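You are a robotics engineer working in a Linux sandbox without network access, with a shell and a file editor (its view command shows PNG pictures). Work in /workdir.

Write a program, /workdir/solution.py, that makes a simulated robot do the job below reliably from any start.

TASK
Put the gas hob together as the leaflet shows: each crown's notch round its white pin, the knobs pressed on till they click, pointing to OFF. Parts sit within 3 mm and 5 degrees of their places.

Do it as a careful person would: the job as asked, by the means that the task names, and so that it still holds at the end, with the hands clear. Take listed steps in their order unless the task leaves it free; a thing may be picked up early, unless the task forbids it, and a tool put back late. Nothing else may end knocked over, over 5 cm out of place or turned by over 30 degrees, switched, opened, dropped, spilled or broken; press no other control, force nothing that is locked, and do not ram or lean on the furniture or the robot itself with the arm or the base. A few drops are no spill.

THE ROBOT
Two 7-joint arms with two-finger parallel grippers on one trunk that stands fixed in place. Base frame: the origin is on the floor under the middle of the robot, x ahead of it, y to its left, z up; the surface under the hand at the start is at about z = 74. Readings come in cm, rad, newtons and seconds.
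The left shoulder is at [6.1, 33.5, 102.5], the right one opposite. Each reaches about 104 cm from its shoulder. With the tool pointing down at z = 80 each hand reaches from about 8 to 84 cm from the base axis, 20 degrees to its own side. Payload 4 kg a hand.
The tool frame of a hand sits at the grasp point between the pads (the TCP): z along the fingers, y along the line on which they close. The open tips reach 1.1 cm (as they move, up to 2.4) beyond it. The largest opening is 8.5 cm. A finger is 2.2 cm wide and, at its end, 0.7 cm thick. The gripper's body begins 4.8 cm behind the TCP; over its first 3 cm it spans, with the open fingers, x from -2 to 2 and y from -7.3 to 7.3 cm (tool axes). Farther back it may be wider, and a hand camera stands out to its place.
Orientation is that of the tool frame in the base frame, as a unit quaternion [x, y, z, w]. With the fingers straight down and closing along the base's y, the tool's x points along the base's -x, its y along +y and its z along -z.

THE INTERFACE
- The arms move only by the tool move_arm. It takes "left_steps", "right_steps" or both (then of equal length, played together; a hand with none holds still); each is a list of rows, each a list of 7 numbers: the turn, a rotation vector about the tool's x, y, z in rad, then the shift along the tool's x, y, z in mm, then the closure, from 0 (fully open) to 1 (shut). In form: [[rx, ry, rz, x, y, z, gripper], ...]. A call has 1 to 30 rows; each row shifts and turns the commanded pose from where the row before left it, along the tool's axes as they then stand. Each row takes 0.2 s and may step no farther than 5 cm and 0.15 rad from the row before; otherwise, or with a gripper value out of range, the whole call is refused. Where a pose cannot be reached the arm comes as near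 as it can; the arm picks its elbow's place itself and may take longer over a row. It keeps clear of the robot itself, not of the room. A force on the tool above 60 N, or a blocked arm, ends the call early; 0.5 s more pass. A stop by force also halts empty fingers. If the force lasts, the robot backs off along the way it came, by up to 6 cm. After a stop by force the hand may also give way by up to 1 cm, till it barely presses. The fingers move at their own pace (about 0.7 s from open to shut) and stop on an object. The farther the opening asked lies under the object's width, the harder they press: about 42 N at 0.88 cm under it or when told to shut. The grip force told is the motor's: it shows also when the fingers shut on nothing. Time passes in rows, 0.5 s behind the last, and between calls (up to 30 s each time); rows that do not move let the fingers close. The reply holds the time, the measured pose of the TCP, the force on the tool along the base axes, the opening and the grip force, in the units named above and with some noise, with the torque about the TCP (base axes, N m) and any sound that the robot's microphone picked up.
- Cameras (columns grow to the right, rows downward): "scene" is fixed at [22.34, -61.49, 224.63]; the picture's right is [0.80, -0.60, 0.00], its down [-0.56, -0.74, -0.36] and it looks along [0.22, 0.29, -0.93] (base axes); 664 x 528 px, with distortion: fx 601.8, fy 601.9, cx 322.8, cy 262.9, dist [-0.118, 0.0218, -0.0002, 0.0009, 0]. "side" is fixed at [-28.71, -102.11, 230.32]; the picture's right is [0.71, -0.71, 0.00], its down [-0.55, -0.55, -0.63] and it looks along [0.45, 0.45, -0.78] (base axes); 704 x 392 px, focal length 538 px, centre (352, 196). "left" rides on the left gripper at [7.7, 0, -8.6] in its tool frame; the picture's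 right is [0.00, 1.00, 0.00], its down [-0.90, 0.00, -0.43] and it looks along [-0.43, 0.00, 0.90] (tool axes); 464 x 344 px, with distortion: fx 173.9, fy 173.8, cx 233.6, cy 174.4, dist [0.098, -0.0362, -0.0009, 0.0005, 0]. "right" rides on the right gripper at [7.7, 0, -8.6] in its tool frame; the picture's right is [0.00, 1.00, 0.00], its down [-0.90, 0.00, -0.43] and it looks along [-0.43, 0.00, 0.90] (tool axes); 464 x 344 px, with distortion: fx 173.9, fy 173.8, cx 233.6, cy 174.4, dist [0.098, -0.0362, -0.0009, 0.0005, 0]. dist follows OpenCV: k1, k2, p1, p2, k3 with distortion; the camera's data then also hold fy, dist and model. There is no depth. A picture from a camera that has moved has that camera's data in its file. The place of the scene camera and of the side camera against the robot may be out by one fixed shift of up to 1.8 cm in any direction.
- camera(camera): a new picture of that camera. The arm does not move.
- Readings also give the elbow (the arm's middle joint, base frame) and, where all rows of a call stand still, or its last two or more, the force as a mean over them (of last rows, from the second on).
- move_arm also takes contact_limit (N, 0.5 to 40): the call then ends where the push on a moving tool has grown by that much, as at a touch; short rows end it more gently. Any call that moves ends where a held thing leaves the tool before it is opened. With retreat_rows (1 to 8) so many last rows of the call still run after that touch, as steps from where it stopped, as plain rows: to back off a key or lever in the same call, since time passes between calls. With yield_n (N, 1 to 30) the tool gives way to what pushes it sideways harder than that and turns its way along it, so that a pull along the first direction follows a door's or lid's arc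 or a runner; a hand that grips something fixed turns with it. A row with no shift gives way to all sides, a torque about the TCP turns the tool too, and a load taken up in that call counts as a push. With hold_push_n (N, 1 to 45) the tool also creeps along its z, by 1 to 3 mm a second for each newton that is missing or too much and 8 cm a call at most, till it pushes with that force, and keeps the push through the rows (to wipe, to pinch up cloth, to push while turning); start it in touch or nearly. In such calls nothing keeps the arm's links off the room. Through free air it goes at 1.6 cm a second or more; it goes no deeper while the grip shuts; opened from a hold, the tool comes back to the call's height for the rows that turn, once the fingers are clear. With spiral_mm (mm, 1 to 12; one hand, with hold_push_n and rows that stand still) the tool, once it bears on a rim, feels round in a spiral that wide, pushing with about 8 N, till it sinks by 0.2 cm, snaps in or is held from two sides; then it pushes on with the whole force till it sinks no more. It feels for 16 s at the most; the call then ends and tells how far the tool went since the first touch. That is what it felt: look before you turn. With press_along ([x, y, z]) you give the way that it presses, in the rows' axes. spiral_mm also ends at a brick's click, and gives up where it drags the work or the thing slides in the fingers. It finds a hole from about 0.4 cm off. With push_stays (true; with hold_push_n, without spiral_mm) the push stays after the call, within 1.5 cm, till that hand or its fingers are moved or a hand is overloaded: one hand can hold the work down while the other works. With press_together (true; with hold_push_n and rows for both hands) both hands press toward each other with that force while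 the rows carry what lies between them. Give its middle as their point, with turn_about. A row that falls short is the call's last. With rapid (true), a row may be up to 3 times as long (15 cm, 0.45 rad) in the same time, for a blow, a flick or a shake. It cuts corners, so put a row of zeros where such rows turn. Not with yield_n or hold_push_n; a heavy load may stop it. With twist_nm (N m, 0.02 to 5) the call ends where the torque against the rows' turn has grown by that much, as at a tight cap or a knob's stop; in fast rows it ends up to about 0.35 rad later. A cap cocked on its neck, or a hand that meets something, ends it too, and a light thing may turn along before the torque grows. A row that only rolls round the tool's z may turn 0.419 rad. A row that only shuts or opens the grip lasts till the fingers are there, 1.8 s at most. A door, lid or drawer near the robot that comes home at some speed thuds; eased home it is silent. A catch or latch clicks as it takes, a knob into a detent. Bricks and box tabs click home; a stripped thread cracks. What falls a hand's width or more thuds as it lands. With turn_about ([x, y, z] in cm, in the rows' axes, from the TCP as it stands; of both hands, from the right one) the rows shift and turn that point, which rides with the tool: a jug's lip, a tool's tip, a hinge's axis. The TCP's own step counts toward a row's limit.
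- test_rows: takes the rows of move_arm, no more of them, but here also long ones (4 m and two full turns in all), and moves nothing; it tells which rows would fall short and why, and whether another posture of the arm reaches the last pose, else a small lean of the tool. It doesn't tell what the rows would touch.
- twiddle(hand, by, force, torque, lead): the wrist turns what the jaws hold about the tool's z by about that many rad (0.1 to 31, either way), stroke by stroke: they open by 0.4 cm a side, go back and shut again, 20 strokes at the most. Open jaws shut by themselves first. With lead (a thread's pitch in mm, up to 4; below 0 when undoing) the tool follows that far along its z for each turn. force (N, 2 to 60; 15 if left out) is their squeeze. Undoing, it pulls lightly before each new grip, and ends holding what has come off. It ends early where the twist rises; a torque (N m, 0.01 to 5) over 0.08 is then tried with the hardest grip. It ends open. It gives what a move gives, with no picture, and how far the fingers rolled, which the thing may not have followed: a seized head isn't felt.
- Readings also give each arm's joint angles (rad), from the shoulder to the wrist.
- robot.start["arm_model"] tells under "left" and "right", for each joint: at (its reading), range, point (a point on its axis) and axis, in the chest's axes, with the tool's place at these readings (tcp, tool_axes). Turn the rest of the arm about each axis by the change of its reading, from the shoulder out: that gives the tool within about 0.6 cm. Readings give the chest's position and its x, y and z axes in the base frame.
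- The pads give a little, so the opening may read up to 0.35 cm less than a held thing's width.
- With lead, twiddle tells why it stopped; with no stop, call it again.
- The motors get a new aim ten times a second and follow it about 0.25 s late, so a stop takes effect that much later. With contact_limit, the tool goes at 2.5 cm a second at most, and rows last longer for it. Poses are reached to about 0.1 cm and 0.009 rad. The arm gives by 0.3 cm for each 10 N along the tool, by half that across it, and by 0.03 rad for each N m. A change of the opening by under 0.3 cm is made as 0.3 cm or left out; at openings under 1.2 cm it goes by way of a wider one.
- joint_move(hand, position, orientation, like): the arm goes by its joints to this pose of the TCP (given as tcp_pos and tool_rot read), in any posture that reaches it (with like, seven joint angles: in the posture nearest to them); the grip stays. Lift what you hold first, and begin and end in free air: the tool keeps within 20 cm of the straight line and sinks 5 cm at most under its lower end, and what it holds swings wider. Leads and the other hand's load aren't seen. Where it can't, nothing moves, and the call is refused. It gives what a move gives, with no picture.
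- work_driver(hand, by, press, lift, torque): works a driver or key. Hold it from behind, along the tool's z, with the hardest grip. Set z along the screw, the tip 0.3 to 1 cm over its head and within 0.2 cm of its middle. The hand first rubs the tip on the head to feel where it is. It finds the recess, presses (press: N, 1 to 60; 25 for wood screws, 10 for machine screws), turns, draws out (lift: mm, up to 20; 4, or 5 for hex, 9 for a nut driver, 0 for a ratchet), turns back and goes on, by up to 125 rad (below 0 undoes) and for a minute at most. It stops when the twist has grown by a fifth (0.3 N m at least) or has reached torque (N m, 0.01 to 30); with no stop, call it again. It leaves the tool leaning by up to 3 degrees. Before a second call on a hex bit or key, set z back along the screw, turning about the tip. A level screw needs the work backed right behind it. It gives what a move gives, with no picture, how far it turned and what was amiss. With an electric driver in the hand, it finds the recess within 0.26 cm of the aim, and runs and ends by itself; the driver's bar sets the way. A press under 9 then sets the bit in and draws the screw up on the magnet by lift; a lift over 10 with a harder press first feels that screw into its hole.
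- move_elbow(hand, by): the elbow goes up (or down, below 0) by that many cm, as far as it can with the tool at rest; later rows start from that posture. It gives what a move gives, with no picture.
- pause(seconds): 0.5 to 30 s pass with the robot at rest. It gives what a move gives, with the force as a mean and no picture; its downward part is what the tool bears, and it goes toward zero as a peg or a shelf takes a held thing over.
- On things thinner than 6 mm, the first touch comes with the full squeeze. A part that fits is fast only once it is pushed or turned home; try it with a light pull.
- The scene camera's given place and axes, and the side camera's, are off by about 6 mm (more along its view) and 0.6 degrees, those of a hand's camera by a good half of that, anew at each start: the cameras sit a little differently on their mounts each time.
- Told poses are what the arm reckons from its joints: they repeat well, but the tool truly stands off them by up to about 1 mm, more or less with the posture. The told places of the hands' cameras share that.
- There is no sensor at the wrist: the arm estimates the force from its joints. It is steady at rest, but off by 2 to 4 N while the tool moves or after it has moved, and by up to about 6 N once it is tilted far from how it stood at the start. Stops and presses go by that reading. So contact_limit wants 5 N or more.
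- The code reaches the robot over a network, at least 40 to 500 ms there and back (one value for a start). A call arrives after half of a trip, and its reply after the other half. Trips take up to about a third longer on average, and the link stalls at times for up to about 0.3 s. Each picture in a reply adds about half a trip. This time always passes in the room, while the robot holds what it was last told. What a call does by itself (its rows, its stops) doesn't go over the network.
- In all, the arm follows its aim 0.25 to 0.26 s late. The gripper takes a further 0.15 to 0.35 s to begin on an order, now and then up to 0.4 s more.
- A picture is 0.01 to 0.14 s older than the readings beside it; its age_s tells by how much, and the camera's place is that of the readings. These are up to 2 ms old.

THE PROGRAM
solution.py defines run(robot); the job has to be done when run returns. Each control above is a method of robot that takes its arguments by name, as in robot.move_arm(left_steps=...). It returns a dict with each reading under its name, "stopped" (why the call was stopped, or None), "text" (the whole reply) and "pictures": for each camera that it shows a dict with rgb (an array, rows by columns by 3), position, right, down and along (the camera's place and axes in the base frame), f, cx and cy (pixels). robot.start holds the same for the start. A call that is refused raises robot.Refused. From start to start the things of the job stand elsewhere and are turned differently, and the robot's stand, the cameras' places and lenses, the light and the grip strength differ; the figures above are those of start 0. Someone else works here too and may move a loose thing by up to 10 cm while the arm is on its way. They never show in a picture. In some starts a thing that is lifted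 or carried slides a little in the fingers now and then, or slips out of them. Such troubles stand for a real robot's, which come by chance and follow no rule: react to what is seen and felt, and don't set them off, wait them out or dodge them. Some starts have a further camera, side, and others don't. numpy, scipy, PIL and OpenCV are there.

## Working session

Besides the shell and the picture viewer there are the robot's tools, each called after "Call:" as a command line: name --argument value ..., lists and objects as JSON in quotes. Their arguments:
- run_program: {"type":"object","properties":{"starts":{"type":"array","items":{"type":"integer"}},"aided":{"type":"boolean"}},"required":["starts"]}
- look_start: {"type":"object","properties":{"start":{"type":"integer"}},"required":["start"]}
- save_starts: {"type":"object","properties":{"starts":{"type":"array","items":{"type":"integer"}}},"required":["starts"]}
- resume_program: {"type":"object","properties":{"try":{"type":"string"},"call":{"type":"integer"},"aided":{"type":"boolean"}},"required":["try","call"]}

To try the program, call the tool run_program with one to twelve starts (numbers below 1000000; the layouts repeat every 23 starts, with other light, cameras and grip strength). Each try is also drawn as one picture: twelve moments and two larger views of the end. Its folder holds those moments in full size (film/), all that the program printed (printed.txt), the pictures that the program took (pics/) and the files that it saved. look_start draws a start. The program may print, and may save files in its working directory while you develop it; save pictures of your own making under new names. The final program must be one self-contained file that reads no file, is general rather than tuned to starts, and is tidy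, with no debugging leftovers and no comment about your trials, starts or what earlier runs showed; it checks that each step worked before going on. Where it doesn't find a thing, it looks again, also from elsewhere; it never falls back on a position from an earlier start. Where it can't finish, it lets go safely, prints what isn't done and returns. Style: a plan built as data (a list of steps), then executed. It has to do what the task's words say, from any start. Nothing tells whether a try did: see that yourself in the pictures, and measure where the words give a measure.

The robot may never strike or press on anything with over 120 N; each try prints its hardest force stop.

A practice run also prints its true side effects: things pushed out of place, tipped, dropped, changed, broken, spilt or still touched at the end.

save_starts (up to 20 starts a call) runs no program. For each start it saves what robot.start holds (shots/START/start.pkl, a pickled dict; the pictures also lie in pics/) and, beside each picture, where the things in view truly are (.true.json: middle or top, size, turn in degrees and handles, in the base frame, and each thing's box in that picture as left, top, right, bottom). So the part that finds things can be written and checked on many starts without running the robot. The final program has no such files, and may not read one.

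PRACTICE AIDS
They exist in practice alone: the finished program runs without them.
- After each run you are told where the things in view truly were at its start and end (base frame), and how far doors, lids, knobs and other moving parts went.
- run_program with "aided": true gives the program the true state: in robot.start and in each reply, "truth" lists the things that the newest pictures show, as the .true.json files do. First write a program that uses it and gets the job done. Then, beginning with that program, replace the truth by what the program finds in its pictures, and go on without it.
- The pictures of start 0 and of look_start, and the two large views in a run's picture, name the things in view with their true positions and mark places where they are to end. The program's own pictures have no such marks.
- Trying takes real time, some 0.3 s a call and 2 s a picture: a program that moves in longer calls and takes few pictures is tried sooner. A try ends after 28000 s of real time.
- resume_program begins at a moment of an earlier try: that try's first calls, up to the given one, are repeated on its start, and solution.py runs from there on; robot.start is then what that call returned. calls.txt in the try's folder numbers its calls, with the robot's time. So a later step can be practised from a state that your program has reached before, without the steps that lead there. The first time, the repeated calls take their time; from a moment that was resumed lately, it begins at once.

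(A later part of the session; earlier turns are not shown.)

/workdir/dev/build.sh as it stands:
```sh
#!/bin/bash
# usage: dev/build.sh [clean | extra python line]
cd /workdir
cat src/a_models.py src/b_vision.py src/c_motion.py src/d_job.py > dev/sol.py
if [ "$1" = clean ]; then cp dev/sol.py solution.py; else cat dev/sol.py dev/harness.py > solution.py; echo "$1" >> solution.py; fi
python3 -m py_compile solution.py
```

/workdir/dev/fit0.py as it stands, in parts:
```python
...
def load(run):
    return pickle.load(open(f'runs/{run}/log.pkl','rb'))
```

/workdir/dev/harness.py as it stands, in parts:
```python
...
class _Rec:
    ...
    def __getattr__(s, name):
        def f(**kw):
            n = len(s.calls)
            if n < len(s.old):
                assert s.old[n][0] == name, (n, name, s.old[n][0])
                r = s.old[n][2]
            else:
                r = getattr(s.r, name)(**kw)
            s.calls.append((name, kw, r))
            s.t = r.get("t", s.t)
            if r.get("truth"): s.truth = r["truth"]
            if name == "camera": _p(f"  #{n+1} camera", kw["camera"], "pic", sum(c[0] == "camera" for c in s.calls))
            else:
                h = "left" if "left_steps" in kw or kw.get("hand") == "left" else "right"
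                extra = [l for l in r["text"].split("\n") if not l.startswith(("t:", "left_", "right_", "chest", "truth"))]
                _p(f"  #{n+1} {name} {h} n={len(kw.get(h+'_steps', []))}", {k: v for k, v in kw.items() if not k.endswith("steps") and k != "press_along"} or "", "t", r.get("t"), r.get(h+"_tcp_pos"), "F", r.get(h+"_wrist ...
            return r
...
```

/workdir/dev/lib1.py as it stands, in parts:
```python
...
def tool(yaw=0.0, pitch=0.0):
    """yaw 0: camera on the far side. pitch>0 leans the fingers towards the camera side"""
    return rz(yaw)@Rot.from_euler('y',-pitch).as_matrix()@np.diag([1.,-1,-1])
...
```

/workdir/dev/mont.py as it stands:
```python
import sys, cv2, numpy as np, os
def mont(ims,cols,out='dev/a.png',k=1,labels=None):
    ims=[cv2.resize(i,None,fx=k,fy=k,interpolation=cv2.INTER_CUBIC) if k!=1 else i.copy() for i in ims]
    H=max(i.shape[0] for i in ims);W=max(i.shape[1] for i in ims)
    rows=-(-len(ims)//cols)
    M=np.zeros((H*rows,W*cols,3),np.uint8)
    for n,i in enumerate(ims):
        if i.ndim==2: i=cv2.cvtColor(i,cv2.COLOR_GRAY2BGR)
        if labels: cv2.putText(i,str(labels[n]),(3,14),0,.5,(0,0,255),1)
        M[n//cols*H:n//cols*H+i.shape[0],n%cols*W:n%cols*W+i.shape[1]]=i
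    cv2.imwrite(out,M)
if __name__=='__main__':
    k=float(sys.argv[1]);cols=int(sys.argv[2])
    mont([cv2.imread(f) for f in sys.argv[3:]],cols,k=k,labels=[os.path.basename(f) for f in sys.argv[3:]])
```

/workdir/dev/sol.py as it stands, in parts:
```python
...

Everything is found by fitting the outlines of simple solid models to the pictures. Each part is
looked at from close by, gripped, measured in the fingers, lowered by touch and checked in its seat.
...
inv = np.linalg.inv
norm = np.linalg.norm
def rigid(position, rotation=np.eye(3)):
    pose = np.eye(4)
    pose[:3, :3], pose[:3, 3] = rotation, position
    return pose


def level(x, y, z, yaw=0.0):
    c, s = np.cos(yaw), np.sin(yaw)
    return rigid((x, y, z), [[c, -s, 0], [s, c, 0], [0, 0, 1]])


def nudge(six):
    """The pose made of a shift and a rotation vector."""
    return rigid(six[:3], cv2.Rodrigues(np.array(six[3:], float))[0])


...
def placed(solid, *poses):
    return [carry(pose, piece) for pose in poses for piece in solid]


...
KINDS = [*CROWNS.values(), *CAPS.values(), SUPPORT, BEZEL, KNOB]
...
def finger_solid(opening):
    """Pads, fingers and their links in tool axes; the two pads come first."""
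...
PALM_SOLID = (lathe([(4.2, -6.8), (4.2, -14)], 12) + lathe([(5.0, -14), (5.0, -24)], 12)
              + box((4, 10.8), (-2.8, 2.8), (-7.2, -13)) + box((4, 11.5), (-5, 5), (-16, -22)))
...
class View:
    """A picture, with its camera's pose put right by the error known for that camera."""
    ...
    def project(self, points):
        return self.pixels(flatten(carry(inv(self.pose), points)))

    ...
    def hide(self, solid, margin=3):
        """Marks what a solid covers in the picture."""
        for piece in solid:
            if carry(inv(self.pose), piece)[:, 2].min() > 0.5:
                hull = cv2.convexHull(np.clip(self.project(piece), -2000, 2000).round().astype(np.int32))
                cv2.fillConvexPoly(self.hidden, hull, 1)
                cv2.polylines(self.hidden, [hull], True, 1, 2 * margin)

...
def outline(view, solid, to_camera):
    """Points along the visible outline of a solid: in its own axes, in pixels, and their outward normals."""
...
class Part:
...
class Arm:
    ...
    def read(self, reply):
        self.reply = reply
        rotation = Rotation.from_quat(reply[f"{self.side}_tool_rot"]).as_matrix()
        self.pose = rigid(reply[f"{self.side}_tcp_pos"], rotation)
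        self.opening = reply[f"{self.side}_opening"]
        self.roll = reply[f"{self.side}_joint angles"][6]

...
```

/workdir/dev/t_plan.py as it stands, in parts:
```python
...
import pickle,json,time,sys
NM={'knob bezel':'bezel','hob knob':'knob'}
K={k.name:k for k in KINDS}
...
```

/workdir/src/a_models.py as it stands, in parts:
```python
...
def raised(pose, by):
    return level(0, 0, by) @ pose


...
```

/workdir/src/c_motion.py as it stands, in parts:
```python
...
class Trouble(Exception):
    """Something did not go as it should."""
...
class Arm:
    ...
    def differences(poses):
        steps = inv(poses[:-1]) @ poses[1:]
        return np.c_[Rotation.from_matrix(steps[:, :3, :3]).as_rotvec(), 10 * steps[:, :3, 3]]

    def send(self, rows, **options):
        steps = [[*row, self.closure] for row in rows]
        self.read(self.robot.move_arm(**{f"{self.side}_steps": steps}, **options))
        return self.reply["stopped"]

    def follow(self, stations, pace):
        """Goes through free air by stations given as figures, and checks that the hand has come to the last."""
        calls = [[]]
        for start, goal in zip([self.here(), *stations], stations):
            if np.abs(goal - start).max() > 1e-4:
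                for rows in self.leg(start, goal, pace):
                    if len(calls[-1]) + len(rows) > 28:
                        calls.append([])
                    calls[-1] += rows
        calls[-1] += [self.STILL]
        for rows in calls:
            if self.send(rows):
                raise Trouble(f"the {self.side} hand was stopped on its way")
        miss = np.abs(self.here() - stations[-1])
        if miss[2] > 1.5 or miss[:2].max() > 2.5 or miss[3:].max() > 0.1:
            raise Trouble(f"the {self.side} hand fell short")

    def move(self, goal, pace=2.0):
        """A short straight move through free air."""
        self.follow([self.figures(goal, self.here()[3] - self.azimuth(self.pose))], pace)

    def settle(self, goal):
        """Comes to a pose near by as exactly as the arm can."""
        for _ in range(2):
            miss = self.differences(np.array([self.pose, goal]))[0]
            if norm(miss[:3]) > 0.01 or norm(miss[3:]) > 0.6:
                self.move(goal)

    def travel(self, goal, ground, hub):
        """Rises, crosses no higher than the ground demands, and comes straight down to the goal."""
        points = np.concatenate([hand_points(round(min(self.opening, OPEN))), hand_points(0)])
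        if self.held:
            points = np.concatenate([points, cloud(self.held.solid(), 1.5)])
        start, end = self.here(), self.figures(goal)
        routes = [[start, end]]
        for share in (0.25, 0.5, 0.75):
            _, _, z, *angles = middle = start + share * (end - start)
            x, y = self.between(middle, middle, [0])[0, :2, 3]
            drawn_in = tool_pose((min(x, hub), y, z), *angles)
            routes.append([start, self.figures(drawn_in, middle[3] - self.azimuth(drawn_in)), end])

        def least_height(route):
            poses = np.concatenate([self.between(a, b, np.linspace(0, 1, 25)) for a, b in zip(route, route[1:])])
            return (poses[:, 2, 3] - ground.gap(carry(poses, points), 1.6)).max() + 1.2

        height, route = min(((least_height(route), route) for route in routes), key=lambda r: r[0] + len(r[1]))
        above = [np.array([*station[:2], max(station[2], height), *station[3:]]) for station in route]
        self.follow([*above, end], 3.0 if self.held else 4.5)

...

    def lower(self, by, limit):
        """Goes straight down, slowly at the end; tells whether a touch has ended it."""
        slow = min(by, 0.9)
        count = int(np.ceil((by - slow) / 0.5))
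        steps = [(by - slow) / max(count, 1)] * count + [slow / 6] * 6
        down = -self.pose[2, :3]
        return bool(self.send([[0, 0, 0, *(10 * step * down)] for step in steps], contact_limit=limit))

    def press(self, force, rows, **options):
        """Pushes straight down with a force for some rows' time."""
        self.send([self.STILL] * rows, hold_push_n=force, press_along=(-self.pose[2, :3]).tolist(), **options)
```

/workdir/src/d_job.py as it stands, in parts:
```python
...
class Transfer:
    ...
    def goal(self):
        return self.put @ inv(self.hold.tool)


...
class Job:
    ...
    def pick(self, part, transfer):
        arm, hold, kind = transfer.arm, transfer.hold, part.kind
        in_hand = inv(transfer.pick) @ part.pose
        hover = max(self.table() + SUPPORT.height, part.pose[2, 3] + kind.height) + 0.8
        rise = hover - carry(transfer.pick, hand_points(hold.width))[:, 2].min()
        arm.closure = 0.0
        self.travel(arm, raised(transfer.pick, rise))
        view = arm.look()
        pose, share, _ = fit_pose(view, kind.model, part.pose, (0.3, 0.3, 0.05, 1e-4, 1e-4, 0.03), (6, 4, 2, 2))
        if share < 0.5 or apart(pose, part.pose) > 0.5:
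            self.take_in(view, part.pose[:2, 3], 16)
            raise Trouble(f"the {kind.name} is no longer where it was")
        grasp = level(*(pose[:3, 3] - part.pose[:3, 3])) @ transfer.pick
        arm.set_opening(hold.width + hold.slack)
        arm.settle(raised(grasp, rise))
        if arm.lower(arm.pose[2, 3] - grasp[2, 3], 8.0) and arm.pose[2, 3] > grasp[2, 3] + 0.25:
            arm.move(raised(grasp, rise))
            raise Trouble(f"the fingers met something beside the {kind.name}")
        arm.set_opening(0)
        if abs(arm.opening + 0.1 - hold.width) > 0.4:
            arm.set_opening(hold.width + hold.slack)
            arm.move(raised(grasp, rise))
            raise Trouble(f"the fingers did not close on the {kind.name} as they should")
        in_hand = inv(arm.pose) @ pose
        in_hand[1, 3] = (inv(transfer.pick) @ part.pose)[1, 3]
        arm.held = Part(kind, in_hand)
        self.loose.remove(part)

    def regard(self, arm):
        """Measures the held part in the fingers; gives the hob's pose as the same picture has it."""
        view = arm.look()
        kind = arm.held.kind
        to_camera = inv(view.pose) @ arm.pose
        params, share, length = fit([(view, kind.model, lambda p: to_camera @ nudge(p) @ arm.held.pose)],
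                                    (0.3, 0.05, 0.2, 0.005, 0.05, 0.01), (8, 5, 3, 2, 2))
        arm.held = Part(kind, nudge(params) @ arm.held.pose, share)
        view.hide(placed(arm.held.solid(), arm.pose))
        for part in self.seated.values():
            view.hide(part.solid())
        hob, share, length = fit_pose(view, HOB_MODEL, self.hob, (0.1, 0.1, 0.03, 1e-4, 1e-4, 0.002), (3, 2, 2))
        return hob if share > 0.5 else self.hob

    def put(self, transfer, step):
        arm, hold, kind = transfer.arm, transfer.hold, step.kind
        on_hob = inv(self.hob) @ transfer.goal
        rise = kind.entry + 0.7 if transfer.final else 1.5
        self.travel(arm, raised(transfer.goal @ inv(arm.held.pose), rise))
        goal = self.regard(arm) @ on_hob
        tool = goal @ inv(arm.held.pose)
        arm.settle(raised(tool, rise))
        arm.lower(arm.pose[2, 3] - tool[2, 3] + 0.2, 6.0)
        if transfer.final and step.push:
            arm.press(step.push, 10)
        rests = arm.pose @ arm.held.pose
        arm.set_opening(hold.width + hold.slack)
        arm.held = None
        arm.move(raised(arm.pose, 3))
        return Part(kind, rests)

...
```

View /workdir/runs/007_start0/film.png

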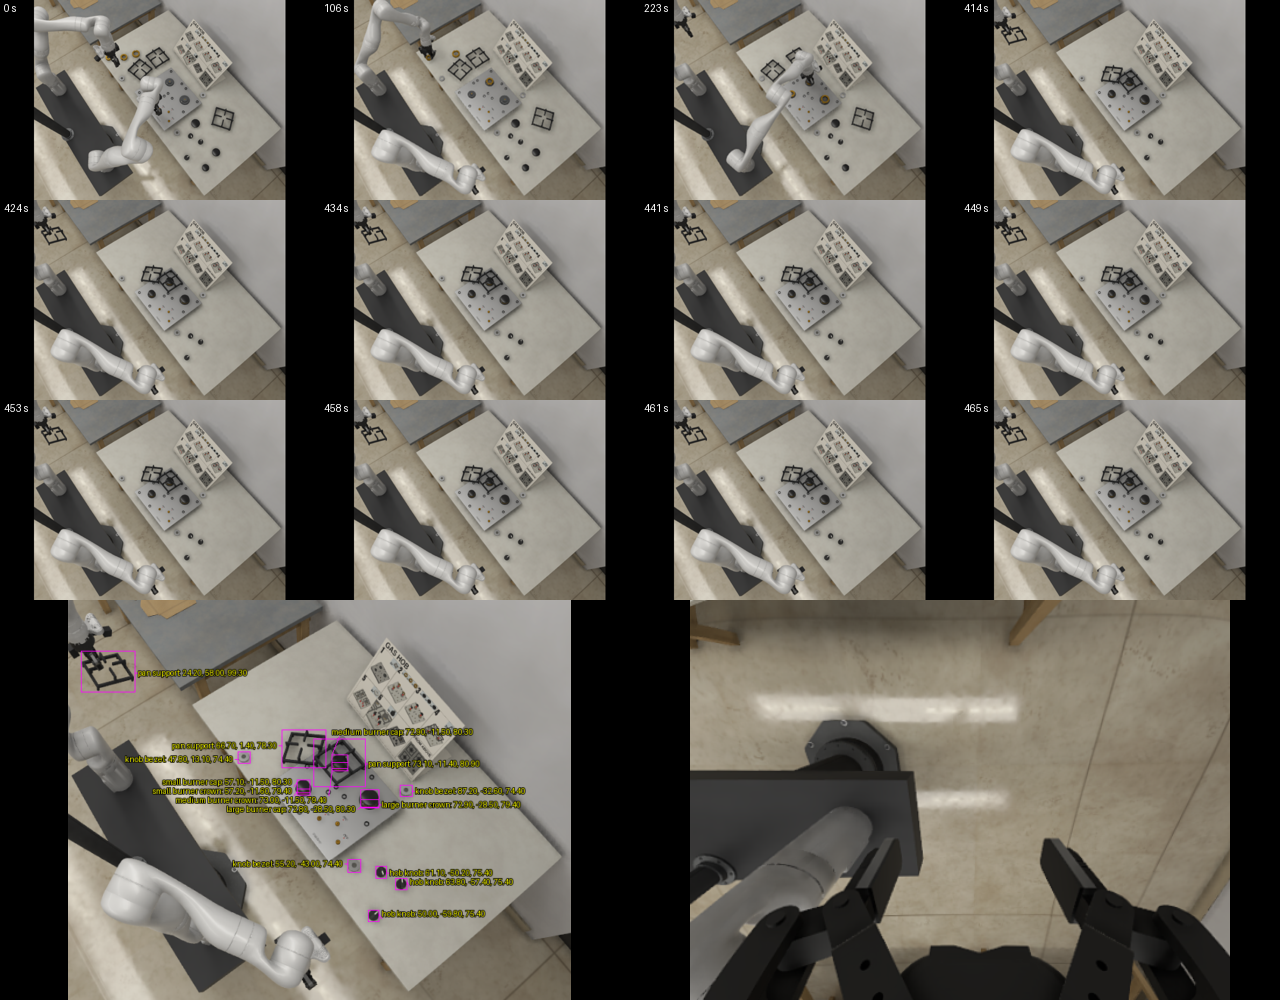

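```bash
cd /workdir; sed -i 's/if not l.startswith(("t:", "left_", "right_", "chest", "truth"))/if not l.startswith(("t:", "left_", "right_", "chest", "truth")) and "joints allow" not in l/' dev/harness.py; sed -n '/^> do pan support on the medium/,/^> do pan support on the small/p' runs/007_start0/trace.txt | sed 's/\(left\|right\) joints allow.*\]//' | cut -c1-260; grep -E "^< (regard|inspect)" runs/007_start0/trace.txt | cut -c1-250
```

```text
> do pan support on the medium burner
> locate pan support
  #139 move_arm right n=13  t 301.0 [54.16, 9.57, 88.57] F [2.1, -0.7, 1.1] op 8.48 0.1 q [0.44, 0.83, -0.55, 1.29, 0.51, 0.9, -0.28]  
  #140 camera right pic 37
> take_in view [57.929 13.205] 16
< take_in [<pan support [57.97 13.35 74.  ] yaw 11.2 tilt 0.0 s 1.00>, <bezel [47.75 13.12 74.  ] yaw -1.9 tilt 0.0 s 0.86>]  cpu 0.6
< locate <pan support [57.97 13.35 74.  ] yaw 11.2 tilt 0.0 s 1.00> truth [58.0, 13.4, 76.3] yaw -79.0 tilt 0 ERR [-0.03 -0.05 -0.  ] dyaw 0.2 cpu 0.6
> choose <pan support [57.97 13.35 74.  ] yaw 11.2 tilt 0.0 s 1.00> pan support on the medium burner
< choose <right cost 0.26 final True w 0.64 lean 10 pick [54.8 12.7 80. ] yaw 11 put [ 69.8 -11.6  84. ] yaw -0>  cpu 0.1
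> pick <pan support [57.97 13.35 74.  ] yaw 11.2 tilt 0.0 s 1.00> <right cost 0.26 final True w 0.64 lean 10 pick [54.8 12.7 80. ] yaw 11 put [ 69.8 -11.6  84. ] yaw -0>
  #141 move_arm right n=9  t 304.6 [54.79, 12.74, 81.87] F [1.7, -0.2, 0.6] op 8.48 0.0 q [0.65, 0.98, -0.32, 1.09, 0.43, 0.98, -0.84]  
  #142 camera right pic 38
  #143 move_arm right n=1  t 306.8 [54.79, 12.76, 81.91] F [1.6, -0.2, 0.6] op 2.04 0.0 q [0.65, 0.98, -0.32, 1.09, 0.43, 0.98, -0.84]  
  #144 move_arm right n=2  t 308.0 [54.8, 12.78, 81.91] F [1.3, 0.5, 0.3] op 2.04 0.0 q [0.66, 0.99, -0.31, 1.07, 0.43, 1.0, -0.84]  
  #145 move_arm right n=8 {'contact_limit': 8.0} t 310.4 [54.75, 12.8, 79.98] F [2.4, 0.9, 0.8] op 2.04 0.0 q [0.66, 1.01, -0.3, 1.09, 0.44, 0.96, -0.85]  
  #146 move_arm right n=1  t 311.9 [54.74, 12.8, 79.99] F [2.5, 0.7, 0.9] op 0.68 41.4 q [0.66, 1.01, -0.3, 1.09, 0.44, 0.96, -0.85]  
< pick   cpu 0.1
> put <right cost 0.26 final True w 0.64 lean 10 pick [54.8 12.7 80. ] yaw 11 put [ 69.8 -11.6  84. ] yaw -0> pan support on the medium burner
  #147 move_arm right n=5  t 313.7 [54.69, 12.78, 88.24] F [1.1, 0.1, -4.9] op 0.68 41.9 q [0.66, 0.92, -0.32, 1.0, 0.39, 1.14, -0.8]  
  #148 move_arm right n=25  t 318.8 [68.76, -1.17, 88.27] F [2.4, -0.5, -2.1] op 0.68 41.5 q [0.39, 1.34, -0.74, 0.05, 0.57, 1.8, 1.85]  right hand out of reach, approached as far as the arm can: row 18 (row 18: joint 4 at its end (1 is at the shoulder); short
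  #149 move_arm right n=5  t 320.7 [68.78, -1.25, 85.22] F [3.1, 1.1, -3.1] op 0.68 41.4 q [0.32, 1.32, -0.74, 0.26, 0.55, 1.66, 1.79]  
! put: the right hand fell short
> locate pan support
  #150 move_arm right n=18  t 325.1 [73.46, 7.9, 87.46] F [3.5, 0.5, 0.2] op 8.52 0.0 q [0.4, 1.09, -0.49, 0.75, 0.54, 0.98, -0.24]  
  #151 camera right pic 39
> take_in view [79.255 11.225] 16
< take_in [<pan support [79.32 11.34 74.  ] yaw -0.4 tilt 0.0 s 1.00>]  cpu 0.3
< locate <pan support [79.32 11.34 74.  ] yaw -0.4 tilt 0.0 s 1.00> truth [79.3, 11.3, 76.3] yaw 0.0 tilt 0 ERR [ 0.02  0.04 -0.  ] dyaw -0.4 cpu 0.4
> choose <pan support [79.32 11.34 74.  ] yaw -0.4 tilt 0.0 s 1.00> pan support on the medium burner
< choose <left cost 1.35 final True w 0.64 lean 20 pick [75.9 11.4 80.1] yaw -0 put [ 69.5 -11.6  84.1] yaw -0>  cpu 0.0
> pick <pan support [79.32 11.34 74.  ] yaw -0.4 tilt 0.0 s 1.00> <left cost 1.35 final True w 0.64 lean 20 pick [75.9 11.4 80.1] yaw -0 put [ 69.5 -11.6  84.1] yaw -0>
  #152 move_arm right n=18  t 330.3 [48.09, -26.39, 95.69] F [4.2, 3.0, -1.3] op 8.52 0.0 q [-0.35, 0.3, -0.61, 1.9, 0.23, 0.8, -0.1]  
  #153 move_arm right n=18  t 334.7 [21.41, -57.85, 103.53] F [4.1, 4.2, 1.7] op 8.52 0.1 q [-1.1, -0.01, -0.06, 1.91, -0.01, 1.24, 1.04]  
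  #154 move_arm left n=21  t 339.7 [75.81, 11.33, 81.98] F [3.2, 2.0, 1.1] op 8.52 0.0 q [0.18, 1.03, -0.4, 1.05, 0.62, 0.84, -0.69]  
  #155 camera left pic 40
  #156 move_arm left n=1  t 342.1 [75.81, 11.33, 82.01] F [3.4, 1.9, 1.2] op 2.01 0.1 q [0.18, 1.03, -0.4, 1.05, 0.62, 0.84, -0.69]  
  #157 move_arm left n=2  t 343.2 [75.76, 11.08, 81.88] F [2.8, 2.1, 1.5] op 2.01 0.1 q [0.18, 1.03, -0.4, 1.04, 0.61, 0.85, -0.68]  
  #158 move_arm left n=2  t 344.4 [75.84, 11.21, 82.04] F [2.3, 0.4, 1.7] op 2.01 0.0 q [0.18, 1.03, -0.39, 1.05, 0.62, 0.84, -0.69]  
  #159 move_arm left n=9 {'contact_limit': 8.0} t 347.0 [75.88, 11.21, 79.92] F [2.2, 1.0, 2.9] op 2.01 0.0 q [0.18, 1.06, -0.39, 1.06, 0.64, 0.8, -0.71]  
  #160 move_arm left n=1  t 348.5 [75.84, 11.2, 79.93] F [1.0, 2.2, 3.0] op 0.68 41.2 q [0.19, 1.06, -0.39, 1.06, 0.64, 0.8, -0.72]  
< pick   cpu 0.1
> put <left cost 1.35 final True w 0.64 lean 20 pick [75.9 11.4 80.1] yaw -0 put [ 69.5 -11.6  84.1] yaw -0> pan support on the medium burner
  #161 move_arm left n=5  t 350.5 [75.81, 11.23, 88.26] F [0.2, 0.1, -3.3] op 0.68 42.4 q [0.18, 0.96, -0.42, 0.98, 0.58, 0.97, -0.64]  
  #162 move_arm left n=27  t 353.5 [77.8, -5.07, 88.46] F [2.5, 1.1, -3.1] op 0.68 42.0 q [0.39, 1.34, -0.77, 0.11, 0.57, 1.4, 0.55]  left hand out of reach, approached as far as the arm can: row 10 (row 10: joint 4 at its end (1 is at the shoulder); short by 
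  #163 move_arm left n=5  t 355.3 [77.86, -4.91, 85.55] F [5.3, 1.2, 3.6] op 0.71 42.0 q [0.34, 1.34, -0.76, 0.24, 0.56, 1.3, 0.52]  
! put: the left hand fell short
> locate pan support
  #164 move_arm left n=21  t 360.3 [52.02, 28.41, 96.34] F [0.7, -0.1, -2.7] op 0.68 41.5 q [-0.49, 0.44, -0.77, 1.74, 0.32, 0.92, 0.13]  
  #165 move_arm left n=18  t 364.7 [22.25, 57.97, 103.99] F [0.7, 0.7, -4.7] op 0.68 41.6 q [-1.36, -0.0, -0.35, 1.88, -0.0, 1.25, 1.0]  
  #166 move_arm right n=24  t 370.3 [80.01, -53.08, 87.16] F [2.2, 0.0, -2.1] op 8.52 0.0 q [-0.32, 0.99, -0.14, 0.9, 0.15, 0.86, -0.07]  
  #167 camera right pic 41
> take_in view [ 86.521 -54.504] 16
< take_in [<pan support [ 86.58 -54.46  74.  ] yaw 34.3 tilt 0.0 s 1.00>]  cpu 0.2
< locate <pan support [ 86.58 -54.46  74.  ] yaw 34.3 tilt 0.0 s 1.00> truth [86.6, -54.4, 76.3] yaw 124.0 tilt 0 ERR [-0.02 -0.06 -0.  ] dyaw 0.3 cpu 0.4
> choose <pan support [ 86.58 -54.46  74.  ] yaw 34.3 tilt 0.0 s 1.00> pan support on the medium burner
< choose <right cost 2.04 final True w 0.64 lean 30 pick [ 84.5 -51.4  80.1] yaw -56 put [ 69.3 -11.6  84.1] yaw -0>  cpu 0.0
> pick <pan support [ 86.58 -54.46  74.  ] yaw 34.3 tilt 0.0 s 1.00> <right cost 2.04 final True w 0.64 lean 30 pick [ 84.5 -51.4  80.1] yaw -56 put [ 69.3 -11.6  84.1] yaw -0>
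  #168 move_arm right n=13  t 374.3 [84.56, -51.39, 82.0] F [1.5, -0.7, 0.8] op 8.52 0.0 q [-0.01, 1.23, 0.27, 0.61, 0.18, 0.99, -0.99]  
  #169 camera right pic 42
  #170 move_arm right n=1  t 376.5 [84.57, -51.39, 82.08] F [1.6, -0.6, 0.8] op 2.01 0.1 q [-0.01, 1.22, 0.27, 0.61, 0.18, 0.99, -0.99]  
  #171 move_arm right n=2  t 377.7 [84.56, -51.44, 81.98] F [0.1, 0.0, -1.3] op 2.01 0.0 q [-0.01, 1.23, 0.27, 0.61, 0.18, 0.99, -0.99]  
  #172 move_arm right n=2  t 378.9 [84.56, -51.32, 82.02] F [2.5, 0.3, -1.5] op 2.01 0.0 q [-0.01, 1.23, 0.27, 0.6, 0.18, 1.0, -0.98]  
  #173 move_arm right n=9 {'contact_limit': 8.0} t 381.4 [84.46, -51.35, 80.05] F [4.5, 1.2, 2.4] op 2.01 0.0 q [-0.01, 1.25, 0.27, 0.62, 0.18, 0.96, -1.0]  
  #174 move_arm right n=1  t 382.8 [84.49, -51.3, 80.09] F [3.8, 1.5, 4.2] op 0.68 41.7 q [-0.01, 1.25, 0.27, 0.62, 0.18, 0.96, -1.0]  
< pick   cpu 0.1
> put <right cost 2.04 final True w 0.64 lean 30 pick [ 84.5 -51.4  80.1] yaw -56 put [ 69.3 -11.6  84.1] yaw -0> pan support on the medium burner
  #175 move_arm right n=15  t 386.6 [64.98, -41.87, 88.35] F [3.2, 0.6, -4.2] op 0.68 42.4 q [-0.04, 0.57, 0.07, 1.8, 0.33, 0.28, -0.55]  
  #176 move_arm right n=22  t 391.9 [72.83, -15.41, 85.33] F [2.9, 1.7, -4.2] op 0.68 41.6 q [-0.25, 1.25, -1.02, 0.8, 0.46, 1.24, 1.27]  
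> regard right
  #177 camera right pic 43
< regard ([ 65.   -20.03  78.  ] yaw -0.03) held <pan support [ 72.87 -11.73  79.23] yaw 179.7 tilt 0.8 s 0.85> in hand [ 0.16  -0.041  7.154] truth [72.9, -11.7, 81.6] yaw -90.0 tilt 0 ERR [-0.01 -0.03 -0.07] dyaw -0.3 cpu 0.1
  #178 move_arm right n=2  t 393.6 [73.05, -15.26, 85.32] F [2.6, -0.6, -4.6] op 0.68 41.1 q [-0.25, 1.26, -1.02, 0.78, 0.46, 1.25, 1.28]  
  #179 move_arm right n=2  t 394.7 [72.93, -15.12, 85.32] F [2.4, -0.4, -2.9] op 0.68 40.9 q [-0.24, 1.25, -1.02, 0.8, 0.46, 1.24, 1.27]  
  #180 move_arm right n=7 {'contact_limit': 6.0} t 396.3 [73.05, -15.2, 84.99] F [3.5, -0.7, -3.1] op 0.71 41.6 q [-0.25, 1.26, -1.02, 0.79, 0.46, 1.24, 1.28] stopped in row 4 (right hand): the force on the tool changed by as much as was asked; the commanded p
  #181 move_arm right n=1  t 397.7 [72.98, -15.17, 84.96] F [3.2, -0.1, 0.6] op 2.04 0.0 q [-0.25, 1.26, -1.02, 0.81, 0.46, 1.22, 1.27]  
  #182 move_arm right n=5  t 399.4 [73.02, -15.1, 87.98] F [1.9, 0.4, 1.8] op 2.04 0.0 q [-0.24, 1.22, -1.02, 0.77, 0.44, 1.28, 1.27]  
< put <pan support [ 73.03 -11.5   78.86] yaw 180.0 tilt 0.4 s 1.00> truth [73.1, -11.4, 80.9] yaw -90.0 tilt 5 ERR [-0.06 -0.12  0.26] dyaw -0.0 cpu 0.1
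> inspect pan support on the medium burner right
  #183 move_arm right n=14  t 403.1 [67.91, -13.01, 92.38] F [4.3, 0.1, -0.3] op 8.52 0.1 q [0.08, 0.79, -0.48, 1.2, 0.44, 1.0, -0.32]  
  #184 camera right pic 44
< inspect <pan support [ 72.86 -11.42  78.52] yaw 0.2 tilt 5.2 s 0.86> truth [73.1, -11.4, 80.9] yaw -90.0 tilt 5 ERR [-0.03 -0.02 -0.09] dyaw 0.2 cpu 0.1
< do   cpu 2.1
> do pan support on the small burner
< regard ([ 64.97 -20.05  78.06] yaw -0.01) held <medium crown [ 72.96 -11.63  80.43] yaw -179.8 tilt 3.6 s 0.81> in hand [-0.856 -0.013  2.658] truth [73.1, -11.6, 81.4] yaw -89.0 tilt 0 ERR [-0.09 -0.01 -0.17] dyaw -0.8 cpu 0.1
< inspect <medium crown [ 73.01 -11.49  78.71] yaw -178.7 tilt 1.2 s 0.73> truth [73.0, -11.5, 79.4] yaw -89.0 tilt 0 ERR [0.   0.   0.11] dyaw 0.3 cpu 0.1
< regard ([ 64.92 -20.17  77.99] yaw -0.05) held <small crown [ 57.11 -11.84  80.51] yaw -179.7 tilt 1.0 s 0.77> in hand [ 0.419 -0.155  2.56 ] truth [57.2, -11.7, 81.4] yaw -91.0 tilt 0 ERR [-0.1  -0.14 -0.09] dyaw 1.3 cpu 0.1
< inspect <small crown [ 57.1  -11.75  78.66] yaw 178.5 tilt 0.8 s 0.77> truth [57.2, -11.6, 79.4] yaw -91.0 tilt 0 ERR [-0.1  -0.16  0.06] dyaw -0.5 cpu 0.1
< regard ([ 64.98 -20.1   78.  ] yaw -0.01) held <large crown [48.98 23.63 75.44] yaw -44.8 tilt 0.6 s 0.70> in hand [ 0.171 -0.138  2.148] truth [49.1, 23.8, 76.3] yaw 44.0 tilt 0 ERR [-0.12 -0.17 -0.06] dyaw 1.2 cpu 0.0
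< regard ([ 65.01 -19.98  78.03] yaw -0.07) held <large crown [ 72.73 -28.44  80.5 ] yaw -179.9 tilt 6.8 s 0.56> in hand [-0.621 -0.02   2.566] truth [72.9, -28.7, 81.6] yaw -89.0 tilt 2 ERR [-0.1   0.19 -0.3 ] dyaw -0.9 cpu 0.1
< inspect <large crown [ 73.1  -28.53  78.67] yaw -179.5 tilt 0.7 s 0.64> truth [73.1, -28.5, 79.4] yaw -89.0 tilt 0 ERR [-0.01 -0.04  0.07] dyaw -0.5 cpu 0.1
< regard ([ 64.99 -20.03  78.06] yaw -0.05) held <medium cap [ 73.18 -11.64  81.17] yaw 15.0 tilt 2.5 s 0.79> in hand [-0.056 -0.033  2.352] truth [73.1, -11.6, 81.7] yaw 155.0 tilt 0 ERR [ 0.11 -0.04  0.17] dyaw  cpu 0.1
< inspect <medium cap [ 73.03 -11.46  80.12] yaw -0.2 tilt 0.3 s 0.98> truth [72.9, -11.5, 80.3] yaw 155.0 tilt 0 ERR [0.13 0.04 0.52] dyaw  cpu 0.1
< regard ([ 65.   -20.02  78.04] yaw -0.03) held <small cap [ 57.48 -11.58  80.89] yaw 30.1 tilt 4.0 s 0.94> in hand [ 0.156 -0.024  2.449] truth [57.3, -11.6, 81.4] yaw -92.0 tilt 0 ERR [0.23 0.03 0.19] dyaw  cpu 0.0
< inspect <small cap [ 57.31 -11.44  79.86] yaw 0.0 tilt 0.2 s 0.34> truth [57.1, -11.5, 80.3] yaw -92.0 tilt 0 ERR [0.21 0.06 0.26] dyaw  cpu 0.1
< regard ([ 65.01 -20.02  78.03] yaw -0.04) held <large cap [ 73.21 -28.77  81.25] yaw 0.2 tilt 3.0 s 0.75> in hand [-0.012 -0.04   2.117] truth [73.0, -28.7, 81.7] yaw 32.0 tilt 0 ERR [ 0.25 -0.08  0.25] dyaw  cpu 0.1
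< inspect <large cap [ 72.99 -28.49  80.  ] yaw -0.6 tilt 0.2 s 0.77> truth [72.8, -28.5, 80.3] yaw 32.0 tilt 0 ERR [0.19 0.01 0.4 ] dyaw  cpu 0.1
< regard ([ 65.   -20.03  78.  ] yaw -0.03) held <pan support [ 72.87 -11.73  79.23] yaw 179.7 tilt 0.8 s 0.85> in hand [ 0.16  -0.041  7.154] truth [72.9, -11.7, 81.6] yaw -90.0 tilt 0 ERR [-0.01 -0.03 -0.07] dyaw -0.3 cpu 0.1
< inspect <pan support [ 72.86 -11.42  78.52] yaw 0.2 tilt 5.2 s 0.86> truth [73.1, -11.4, 80.9] yaw -90.0 tilt 5 ERR [-0.03 -0.02 -0.09] dyaw 0.2 cpu 0.1
```

```bash
cd /workdir; cat > dev/rec.py <<'E'
from sol import *
import pickle,re,glob
np.set_printoptions(precision=3,suppress=True,linewidth=200)
NM={'knob bezel':'bezel','hob knob':'knob'}
K={k.name:k for k in KINDS}
def tp(r,h): return rigid(r[h+'_tcp_pos'],Rotation.from_quat(r[h+'_tool_rot']).as_matrix())
class Run:
    def __init__(s,n):
        s.dir=glob.glob(f'/workdir/runs/{int(n):03d}_*')[0]
        s.start,s.calls=pickle.load(open(s.dir+'/rec.pkl','rb'))
        s.mount={h:inv(tp(s.start,h))@View(s.start['pictures'][h]).told for h in('left','right')}
        s.trace=open(s.dir+'/trace.txt').read()
        s.err={}
        for h,l in zip(re.findall(r'^> calibrate (\w+)',s.trace,re.M),re.findall(r'^< calibrate .*\) \[(.*)\]',s.trace,re.M)): s.err[h]=np.array(l.split(),float)
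    def view(s,n):
        name,kw,r=s.calls[n-1];h=kw['camera'];v=View(r['pictures'][h],s.err.get(h,np.zeros(6)));v.raw=r['pictures'][h]['rgb'];v.side=h
        if h in s.mount:
            v.tool=v.told@inv(s.mount[h])
            v.opening=next(c[2][h+'_opening'] for c in s.calls[n-1::-1] if h+'_opening' in c[2])
            v.hide(placed(finger_solid(np.clip(v.opening,0,8.5))+PALM_SOLID,v.tool))
        v.truth=[];v.hob=None
        for x in r.get('truth') or []:
            if x['name']=='gas hob': v.hob=level(*x['centre'][:2],78);continue
            k=K[NM.get(x['name'],x['name'].replace(' burner',''))]
            p=Part(k,level(*x['centre'],np.radians(x['yaw']+{'crown':-90,'knob':90}.get(k.family,0)))@level(0,0,-k.height/2));p.tilt=x['tilt'];v.truth.append(p)
        return v
def draw(v,items,centre=None,half=80,k=4,gamma=0.7):
    im=(255*(v.raw/255.)**gamma).astype(np.uint8)[...,::-1]
    c=np.array([232,172]) if centre is None else v.project(np.array([centre]))[0].round().astype(int)
    M=np.array([[k,0,k*(half-c[0])],[0,k,k*(half-c[1])]],float)
    out=cv2.warpAffine(im,M,(2*half*k,2*half*k),flags=cv2.INTER_CUBIC)
    for model,pose,col in items:
        for tone,solid in model:
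            _,px,_=outline(v,solid,inv(v.pose)@pose)
            for p in px: cv2.circle(out,tuple((p*k+M[:,2]).round().astype(int)),1,col,-1)
    return out
E
cat > dev/t1.py <<'E'
from rec import *
from mont import mont
R=Run(7)
print(R.calls[179][2]['text'][-400:]); print(R.calls[147][2]['text'][-600:]);print(R.calls[28][2]['pictures']['right']['position'],R.calls[28][2]['pictures']['right']['along'])
aim={h:tp(R.start,h) for h in('left','right')}
for n,(name,kw,r) in enumerate(R.calls[:147]):
    if name!='move_arm':continue
    h='left' if 'left_steps' in kw else 'right'
    a0=aim[h]
    for row in kw[h+'_steps']: aim[h]=aim[h]@nudge([*np.array(row[3:6])/10,*row[:3]])
    m=tp(r,h)
    if h=='right' and n>20 and n<112: print(n+1,len(kw[h+'_steps']),'move',(aim[h]-a0)[:3,3].round(2),'res',(m-aim[h])[:3,3].round(2),Rotation.from_matrix(m[:3,:3]@aim[h][:3,:3].T).as_rotvec(),(r['stopped'] or '')[:30])
    if r['stopped']: aim[h]=m
ns=[int(x) for x in re.findall(r'> regard \w+\n  #(\d+) camera',R.trace)];print(ns)
ims=[]
for n in [ns[0],ns[3],ns[4],ns[5],ns[6],105]:
    v=R.view(n);p=min(v.truth,key=lambda p:norm(p.pose[:3,3]-v.tool[:3,3]))
    ims.append(draw(v,[(p.kind.model,p.pose,(0,255,0))],p.pose[:3,3]+(0,0,1),64))
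mont(ims,3,labels=None)
E
python3 dev/t1.py
```

```text
, 0.457, 1.239, 1.279]
right_elbow: [44.49, -43.51, 115.79]
right joints allow a turn about the tool's z of: [4.712, -1.92]
chest position: [0.01, 0.02, 102.49]
chest axes: [[1.0, 0.0, -0.0001], [0.0, 1.0, -0.0001], [0.0001, 0.0001, 1.0]]
stopped in row 4 (right hand): the force on the tool changed by as much as was asked; the commanded pose now lies on the row's line, as far along as the tool got
-1.17, 88.27]
right_tool_rot: [0.405, 0.91, 0.037, -0.074]
right_wrist_force: [2.4, -0.5, -2.1]
right_moment: [0.13, 0.06, -0.13]
right_opening: 0.68
right_grip_force: 41.5
right_joint angles: [0.387, 1.342, -0.738, 0.051, 0.567, 1.803, 1.847]
right_elbow: [44.09, -18.2, 112.39]
right hand out of reach, approached as far as the arm can: row 18 (row 18: joint 4 at its end (1 is at the shoulder); short by 0.9 cm and 0.07 rad)
right joints allow a turn about the tool's z of: [4.887, -1.222]
chest position: [0.01, 0.01, 102.49]
chest axes: [[1.0, 0.0, -0.0001], [0.0, 1.0, 0.0], [0.0001, 0.0, 1.0]]
[ 76.92 -10.48  93.92] [-0.089 -0.028 -0.996]
23 7 move [3.35 3.44 0.15] res [ 0.03  0.01 -0.19] [-0.004  0.    -0.002] 
25 1 move [0. 0. 0.] res [ 0.01  0.02 -0.18] [-0.004  0.    -0.002] 
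26 15 move [ 0.    0.02 -5.11] res [ 0.08  0.01 -0.2 ] [-0.004  0.    -0.002] 
27 1 move [0. 0. 0.] res [ 0.06  0.02 -0.17] [-0.004  0.    -0.002] 
28 23 move [ 14.01 -38.77   6.56] res [ 0.07  0.08 -0.12] [-0.005 -0.001  0.001] 
30 2 move [-0.16  0.02  0.31] res [ 0.09  0.04 -0.08] [0.001 0.003 0.005] 
31 9 move [ 0.01 -0.   -2.3 ] res [0.05 0.08 0.01] [0.001 0.003 0.005] 
32 1 move [0. 0. 0.] res [ 0.01  0.05 -0.16] [0.001 0.004 0.005] 
33 5 move [-0.01  0.    3.  ] res [ 0.01  0.04 -0.14] [0.001 0.003 0.005] 
34 5 move [-4.67 -1.32  1.81] res [ 0.05  0.1  -0.11] [-0.    -0.002  0.001] 
36 15 move [-21.21  42.53  -4.56] res [ 0.06  0.07 -0.19] [-0.001 -0.002  0.001] 
38 25 move [-25.13 -87.6   22.26] res [ 0.02  0.1  -0.09] [-0.    -0.003 -0.001] 
73 24 move [ 27.15  81.51 -22.4 ] res [ 0.03  0.03 -0.21] [-0.    -0.001 -0.   ] 
75 1 move [0. 0. 0.] res [ 0.01  0.03 -0.17] [-0.    -0.001 -0.   ] 
76 2 move [0.24 0.2  0.17] res [-0.05  0.06 -0.24] [-0.001  0.002  0.001] 
77 2 move [ 0.06 -0.02  0.07] res [ 0.05  0.03 -0.28] [-0.001  0.005  0.002] 
78 15 move [ 0.02  0.   -5.06] res [-0.    0.03 -0.34] [-0.001  0.005  0.002] 
79 1 move [0. 0. 0.] res [-0.02  0.03 -0.33] [-0.001  0.005  0.002] 
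80 29 move [ 23.72 -52.19   6.77] res [-0.01  0.04 -0.31] [-0.003 -0.001 -0.002] 
82 2 move [0.05 0.18 0.22] res [ 0.07  0.04 -0.26] [-0.002 -0.003 -0.002] 
83 9 move [-0.01  0.   -2.27] res [ 0.05  0.07 -0.19] [-0.001 -0.     0.   ] 
84 1 move [0. 0. 0.] res [ 0.09  0.   -0.26] [-0.001 -0.     0.   ] 
85 5 move [ 0. -0.  3.] res [ 0.06  0.02 -0.22] [-0.     0.001 -0.001] 
86 10 move [-5.12 -0.26  1.89] res [ 0.08  0.   -0.22] [ 0.002 -0.005 -0.005] 
88 13 move [ -4.65 -37.67  -4.78] res [ 0.04  0.04 -0.31] [0.    0.    0.001] 
90 7 move [ 4.26 -2.44  0.43] res [ 0.04  0.06 -0.29] [-0.001 -0.004  0.003] 
92 1 move [0. 0. 0.] res [ 0.05  0.03 -0.24] [ 0.    -0.     0.001] 
93 2 move [-0.    0.02 -0.06] res [ 0.06  0.01 -0.3 ] [-0.001 -0.004 -0.   ] 
94 2 move [-0.01  0.02  0.06] res [ 0.06 -0.01 -0.23] [ 0.005 -0.001 -0.001] 
95 15 move [-0.01 -0.02 -5.07] res [ 0.05  0.12 -0.33] [ 0.005 -0.001 -0.001] 
96 1 move [0. 0. 0.] res [ 0.01  0.04 -0.26] [-0.001  0.002 -0.   ] 
97 29 move [ 5.48 57.16  6.98] res [ 0.05  0.07 -0.31] [ 0.001  0.001 -0.001] 
99 2 move [-0.28  0.13 -0.21] res [ 0.02  0.   -0.31] [-0.     0.001 -0.002] 
100 2 move [0.08 0.   0.03] res [ 0.04 -0.05 -0.27] [ 0.003 -0.002 -0.004] 
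101 8 move [-0.   -0.   -1.49] res [0.08 0.03 0.13] [ 0.001 -0.002 -0.006] stopped in row 8 (right hand):
102 1 move [0. 0. 0.] res [0. 0. 0.] [0. 0. 0.] 
103 5 move [-0. -0.  3.] res [0.03 0.06 0.06] [ 0.002 -0.002 -0.   ] 
104 8 move [-4.72 -1.61  1.58] res [ 0.01 -0.07  0.07] [-0.004 -0.     0.008] 
106 17 move [-16.68 -55.23  -6.14] res [ 0.3  -0.16  0.1 ] [-0.003  0.001  0.004] 
108 8 move [ 3.92 -3.69  0.73] res [ 0.35 -0.14  0.1 ] [-0.001  0.004  0.007] 
110 1 move [0. 0. 0.] res [ 0.39 -0.07  0.11] [-0.001  0.004  0.007] 
111 2 move [-0.07 -0.11  0.02] res [ 0.39 -0.1   0.09] [0.001 0.003 0.008] 
112 15 move [ 0.02 -0.01 -4.98] res [ 0.36 -0.12  0.13] [0.001 0.003 0.008] 
[29, 47, 64, 81, 98, 116, 131, 177]
```

View /workdir/dev/a.png

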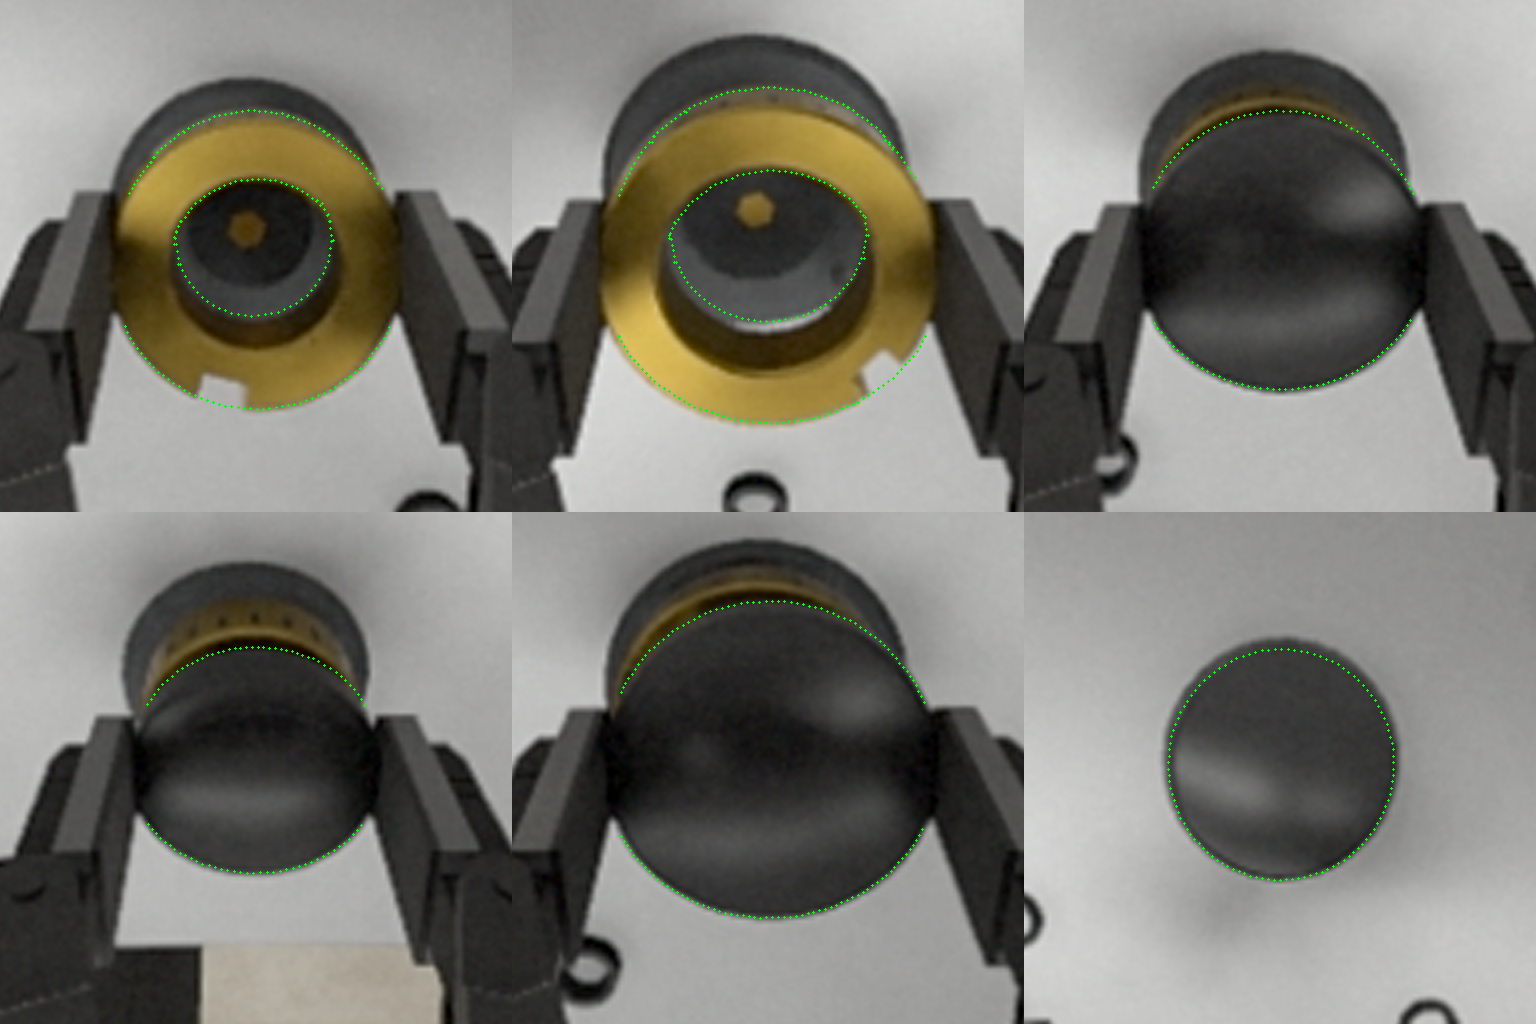

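```bash
cd /workdir; python3 - <<'E'
s=open('src/d_job.py').read()
s=s.replace('''        in_hand = inv(transfer.pick) @ part.pose
        hover =''','''        hover =''')
s=s.replace('''        arm.settle(raised(grasp, rise))
        if arm.lower(arm.pose[2, 3] - grasp[2, 3], 8.0) and''','''        if arm.lower(grasp, 8.0) and''')
s=s.replace('''        in_hand = inv(arm.pose) @ pose
        in_hand[1, 3] = (inv(transfer.pick) @ part.pose)[1, 3]
''','''        in_hand = inv(arm.pose) @ grasp @ inv(hold.tool)
        in_hand[1, 3] = 0.0
''')
s=s.replace('''        arm.held = Part(kind, nudge(params) @ arm.held.pose, share)
''','''        arm.held.share = share
''')
s=s.replace('''        arm.settle(raised(tool, rise))
        arm.lower(arm.pose[2, 3] - tool[2, 3] + 0.2, 6.0)
''','''        arm.lower(raised(tool, -0.2), 6.0)
''')
open('src/d_job.py','w').write(s)
s=open('src/c_motion.py').read()
a=s.index('    def settle(');b=s.index('    def travel(')
s=s[:a]+s[b:]
a=s.index('    def lower(');b=s.index('    def press(')
s=s[:a]+'''    def lower(self, goal, limit):
        """Lines up over a goal and goes straight down to it, slowly at the end; tells whether a touch ended that."""
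        if np.abs(self.pose - goal)[:2].max() > 0.3 or np.abs(self.pose - goal)[:3, :3].max() > 0.03:
            self.move(raised(goal, self.pose[2, 3] - goal[2, 3]))
        height = self.pose[2, 3] - goal[2, 3]
        slow = min(height, 0.9)
        heights = [height, *np.linspace(height, slow, int((height - slow) / 0.5) + 2), *np.linspace(slow, 0, 6)[1:]]
        rows = self.differences(np.array([self.pose, *[raised(goal, height) for height in heights]]))
        return bool(self.send(rows.tolist(), contact_limit=limit))

'''+s[b:]
s=s.replace('''                raise Trouble(f"the {self.side} hand was stopped on its way")
''','''                raise Trouble(f"the {self.side} hand was stopped on its way")
            if "out of reach" in self.reply["text"]:
                raise Trouble(f"the {self.side} hand can't go that way")
''')
open('src/c_motion.py','w').write(s)
E
dev/build.sh
```

```text
(no output)
```

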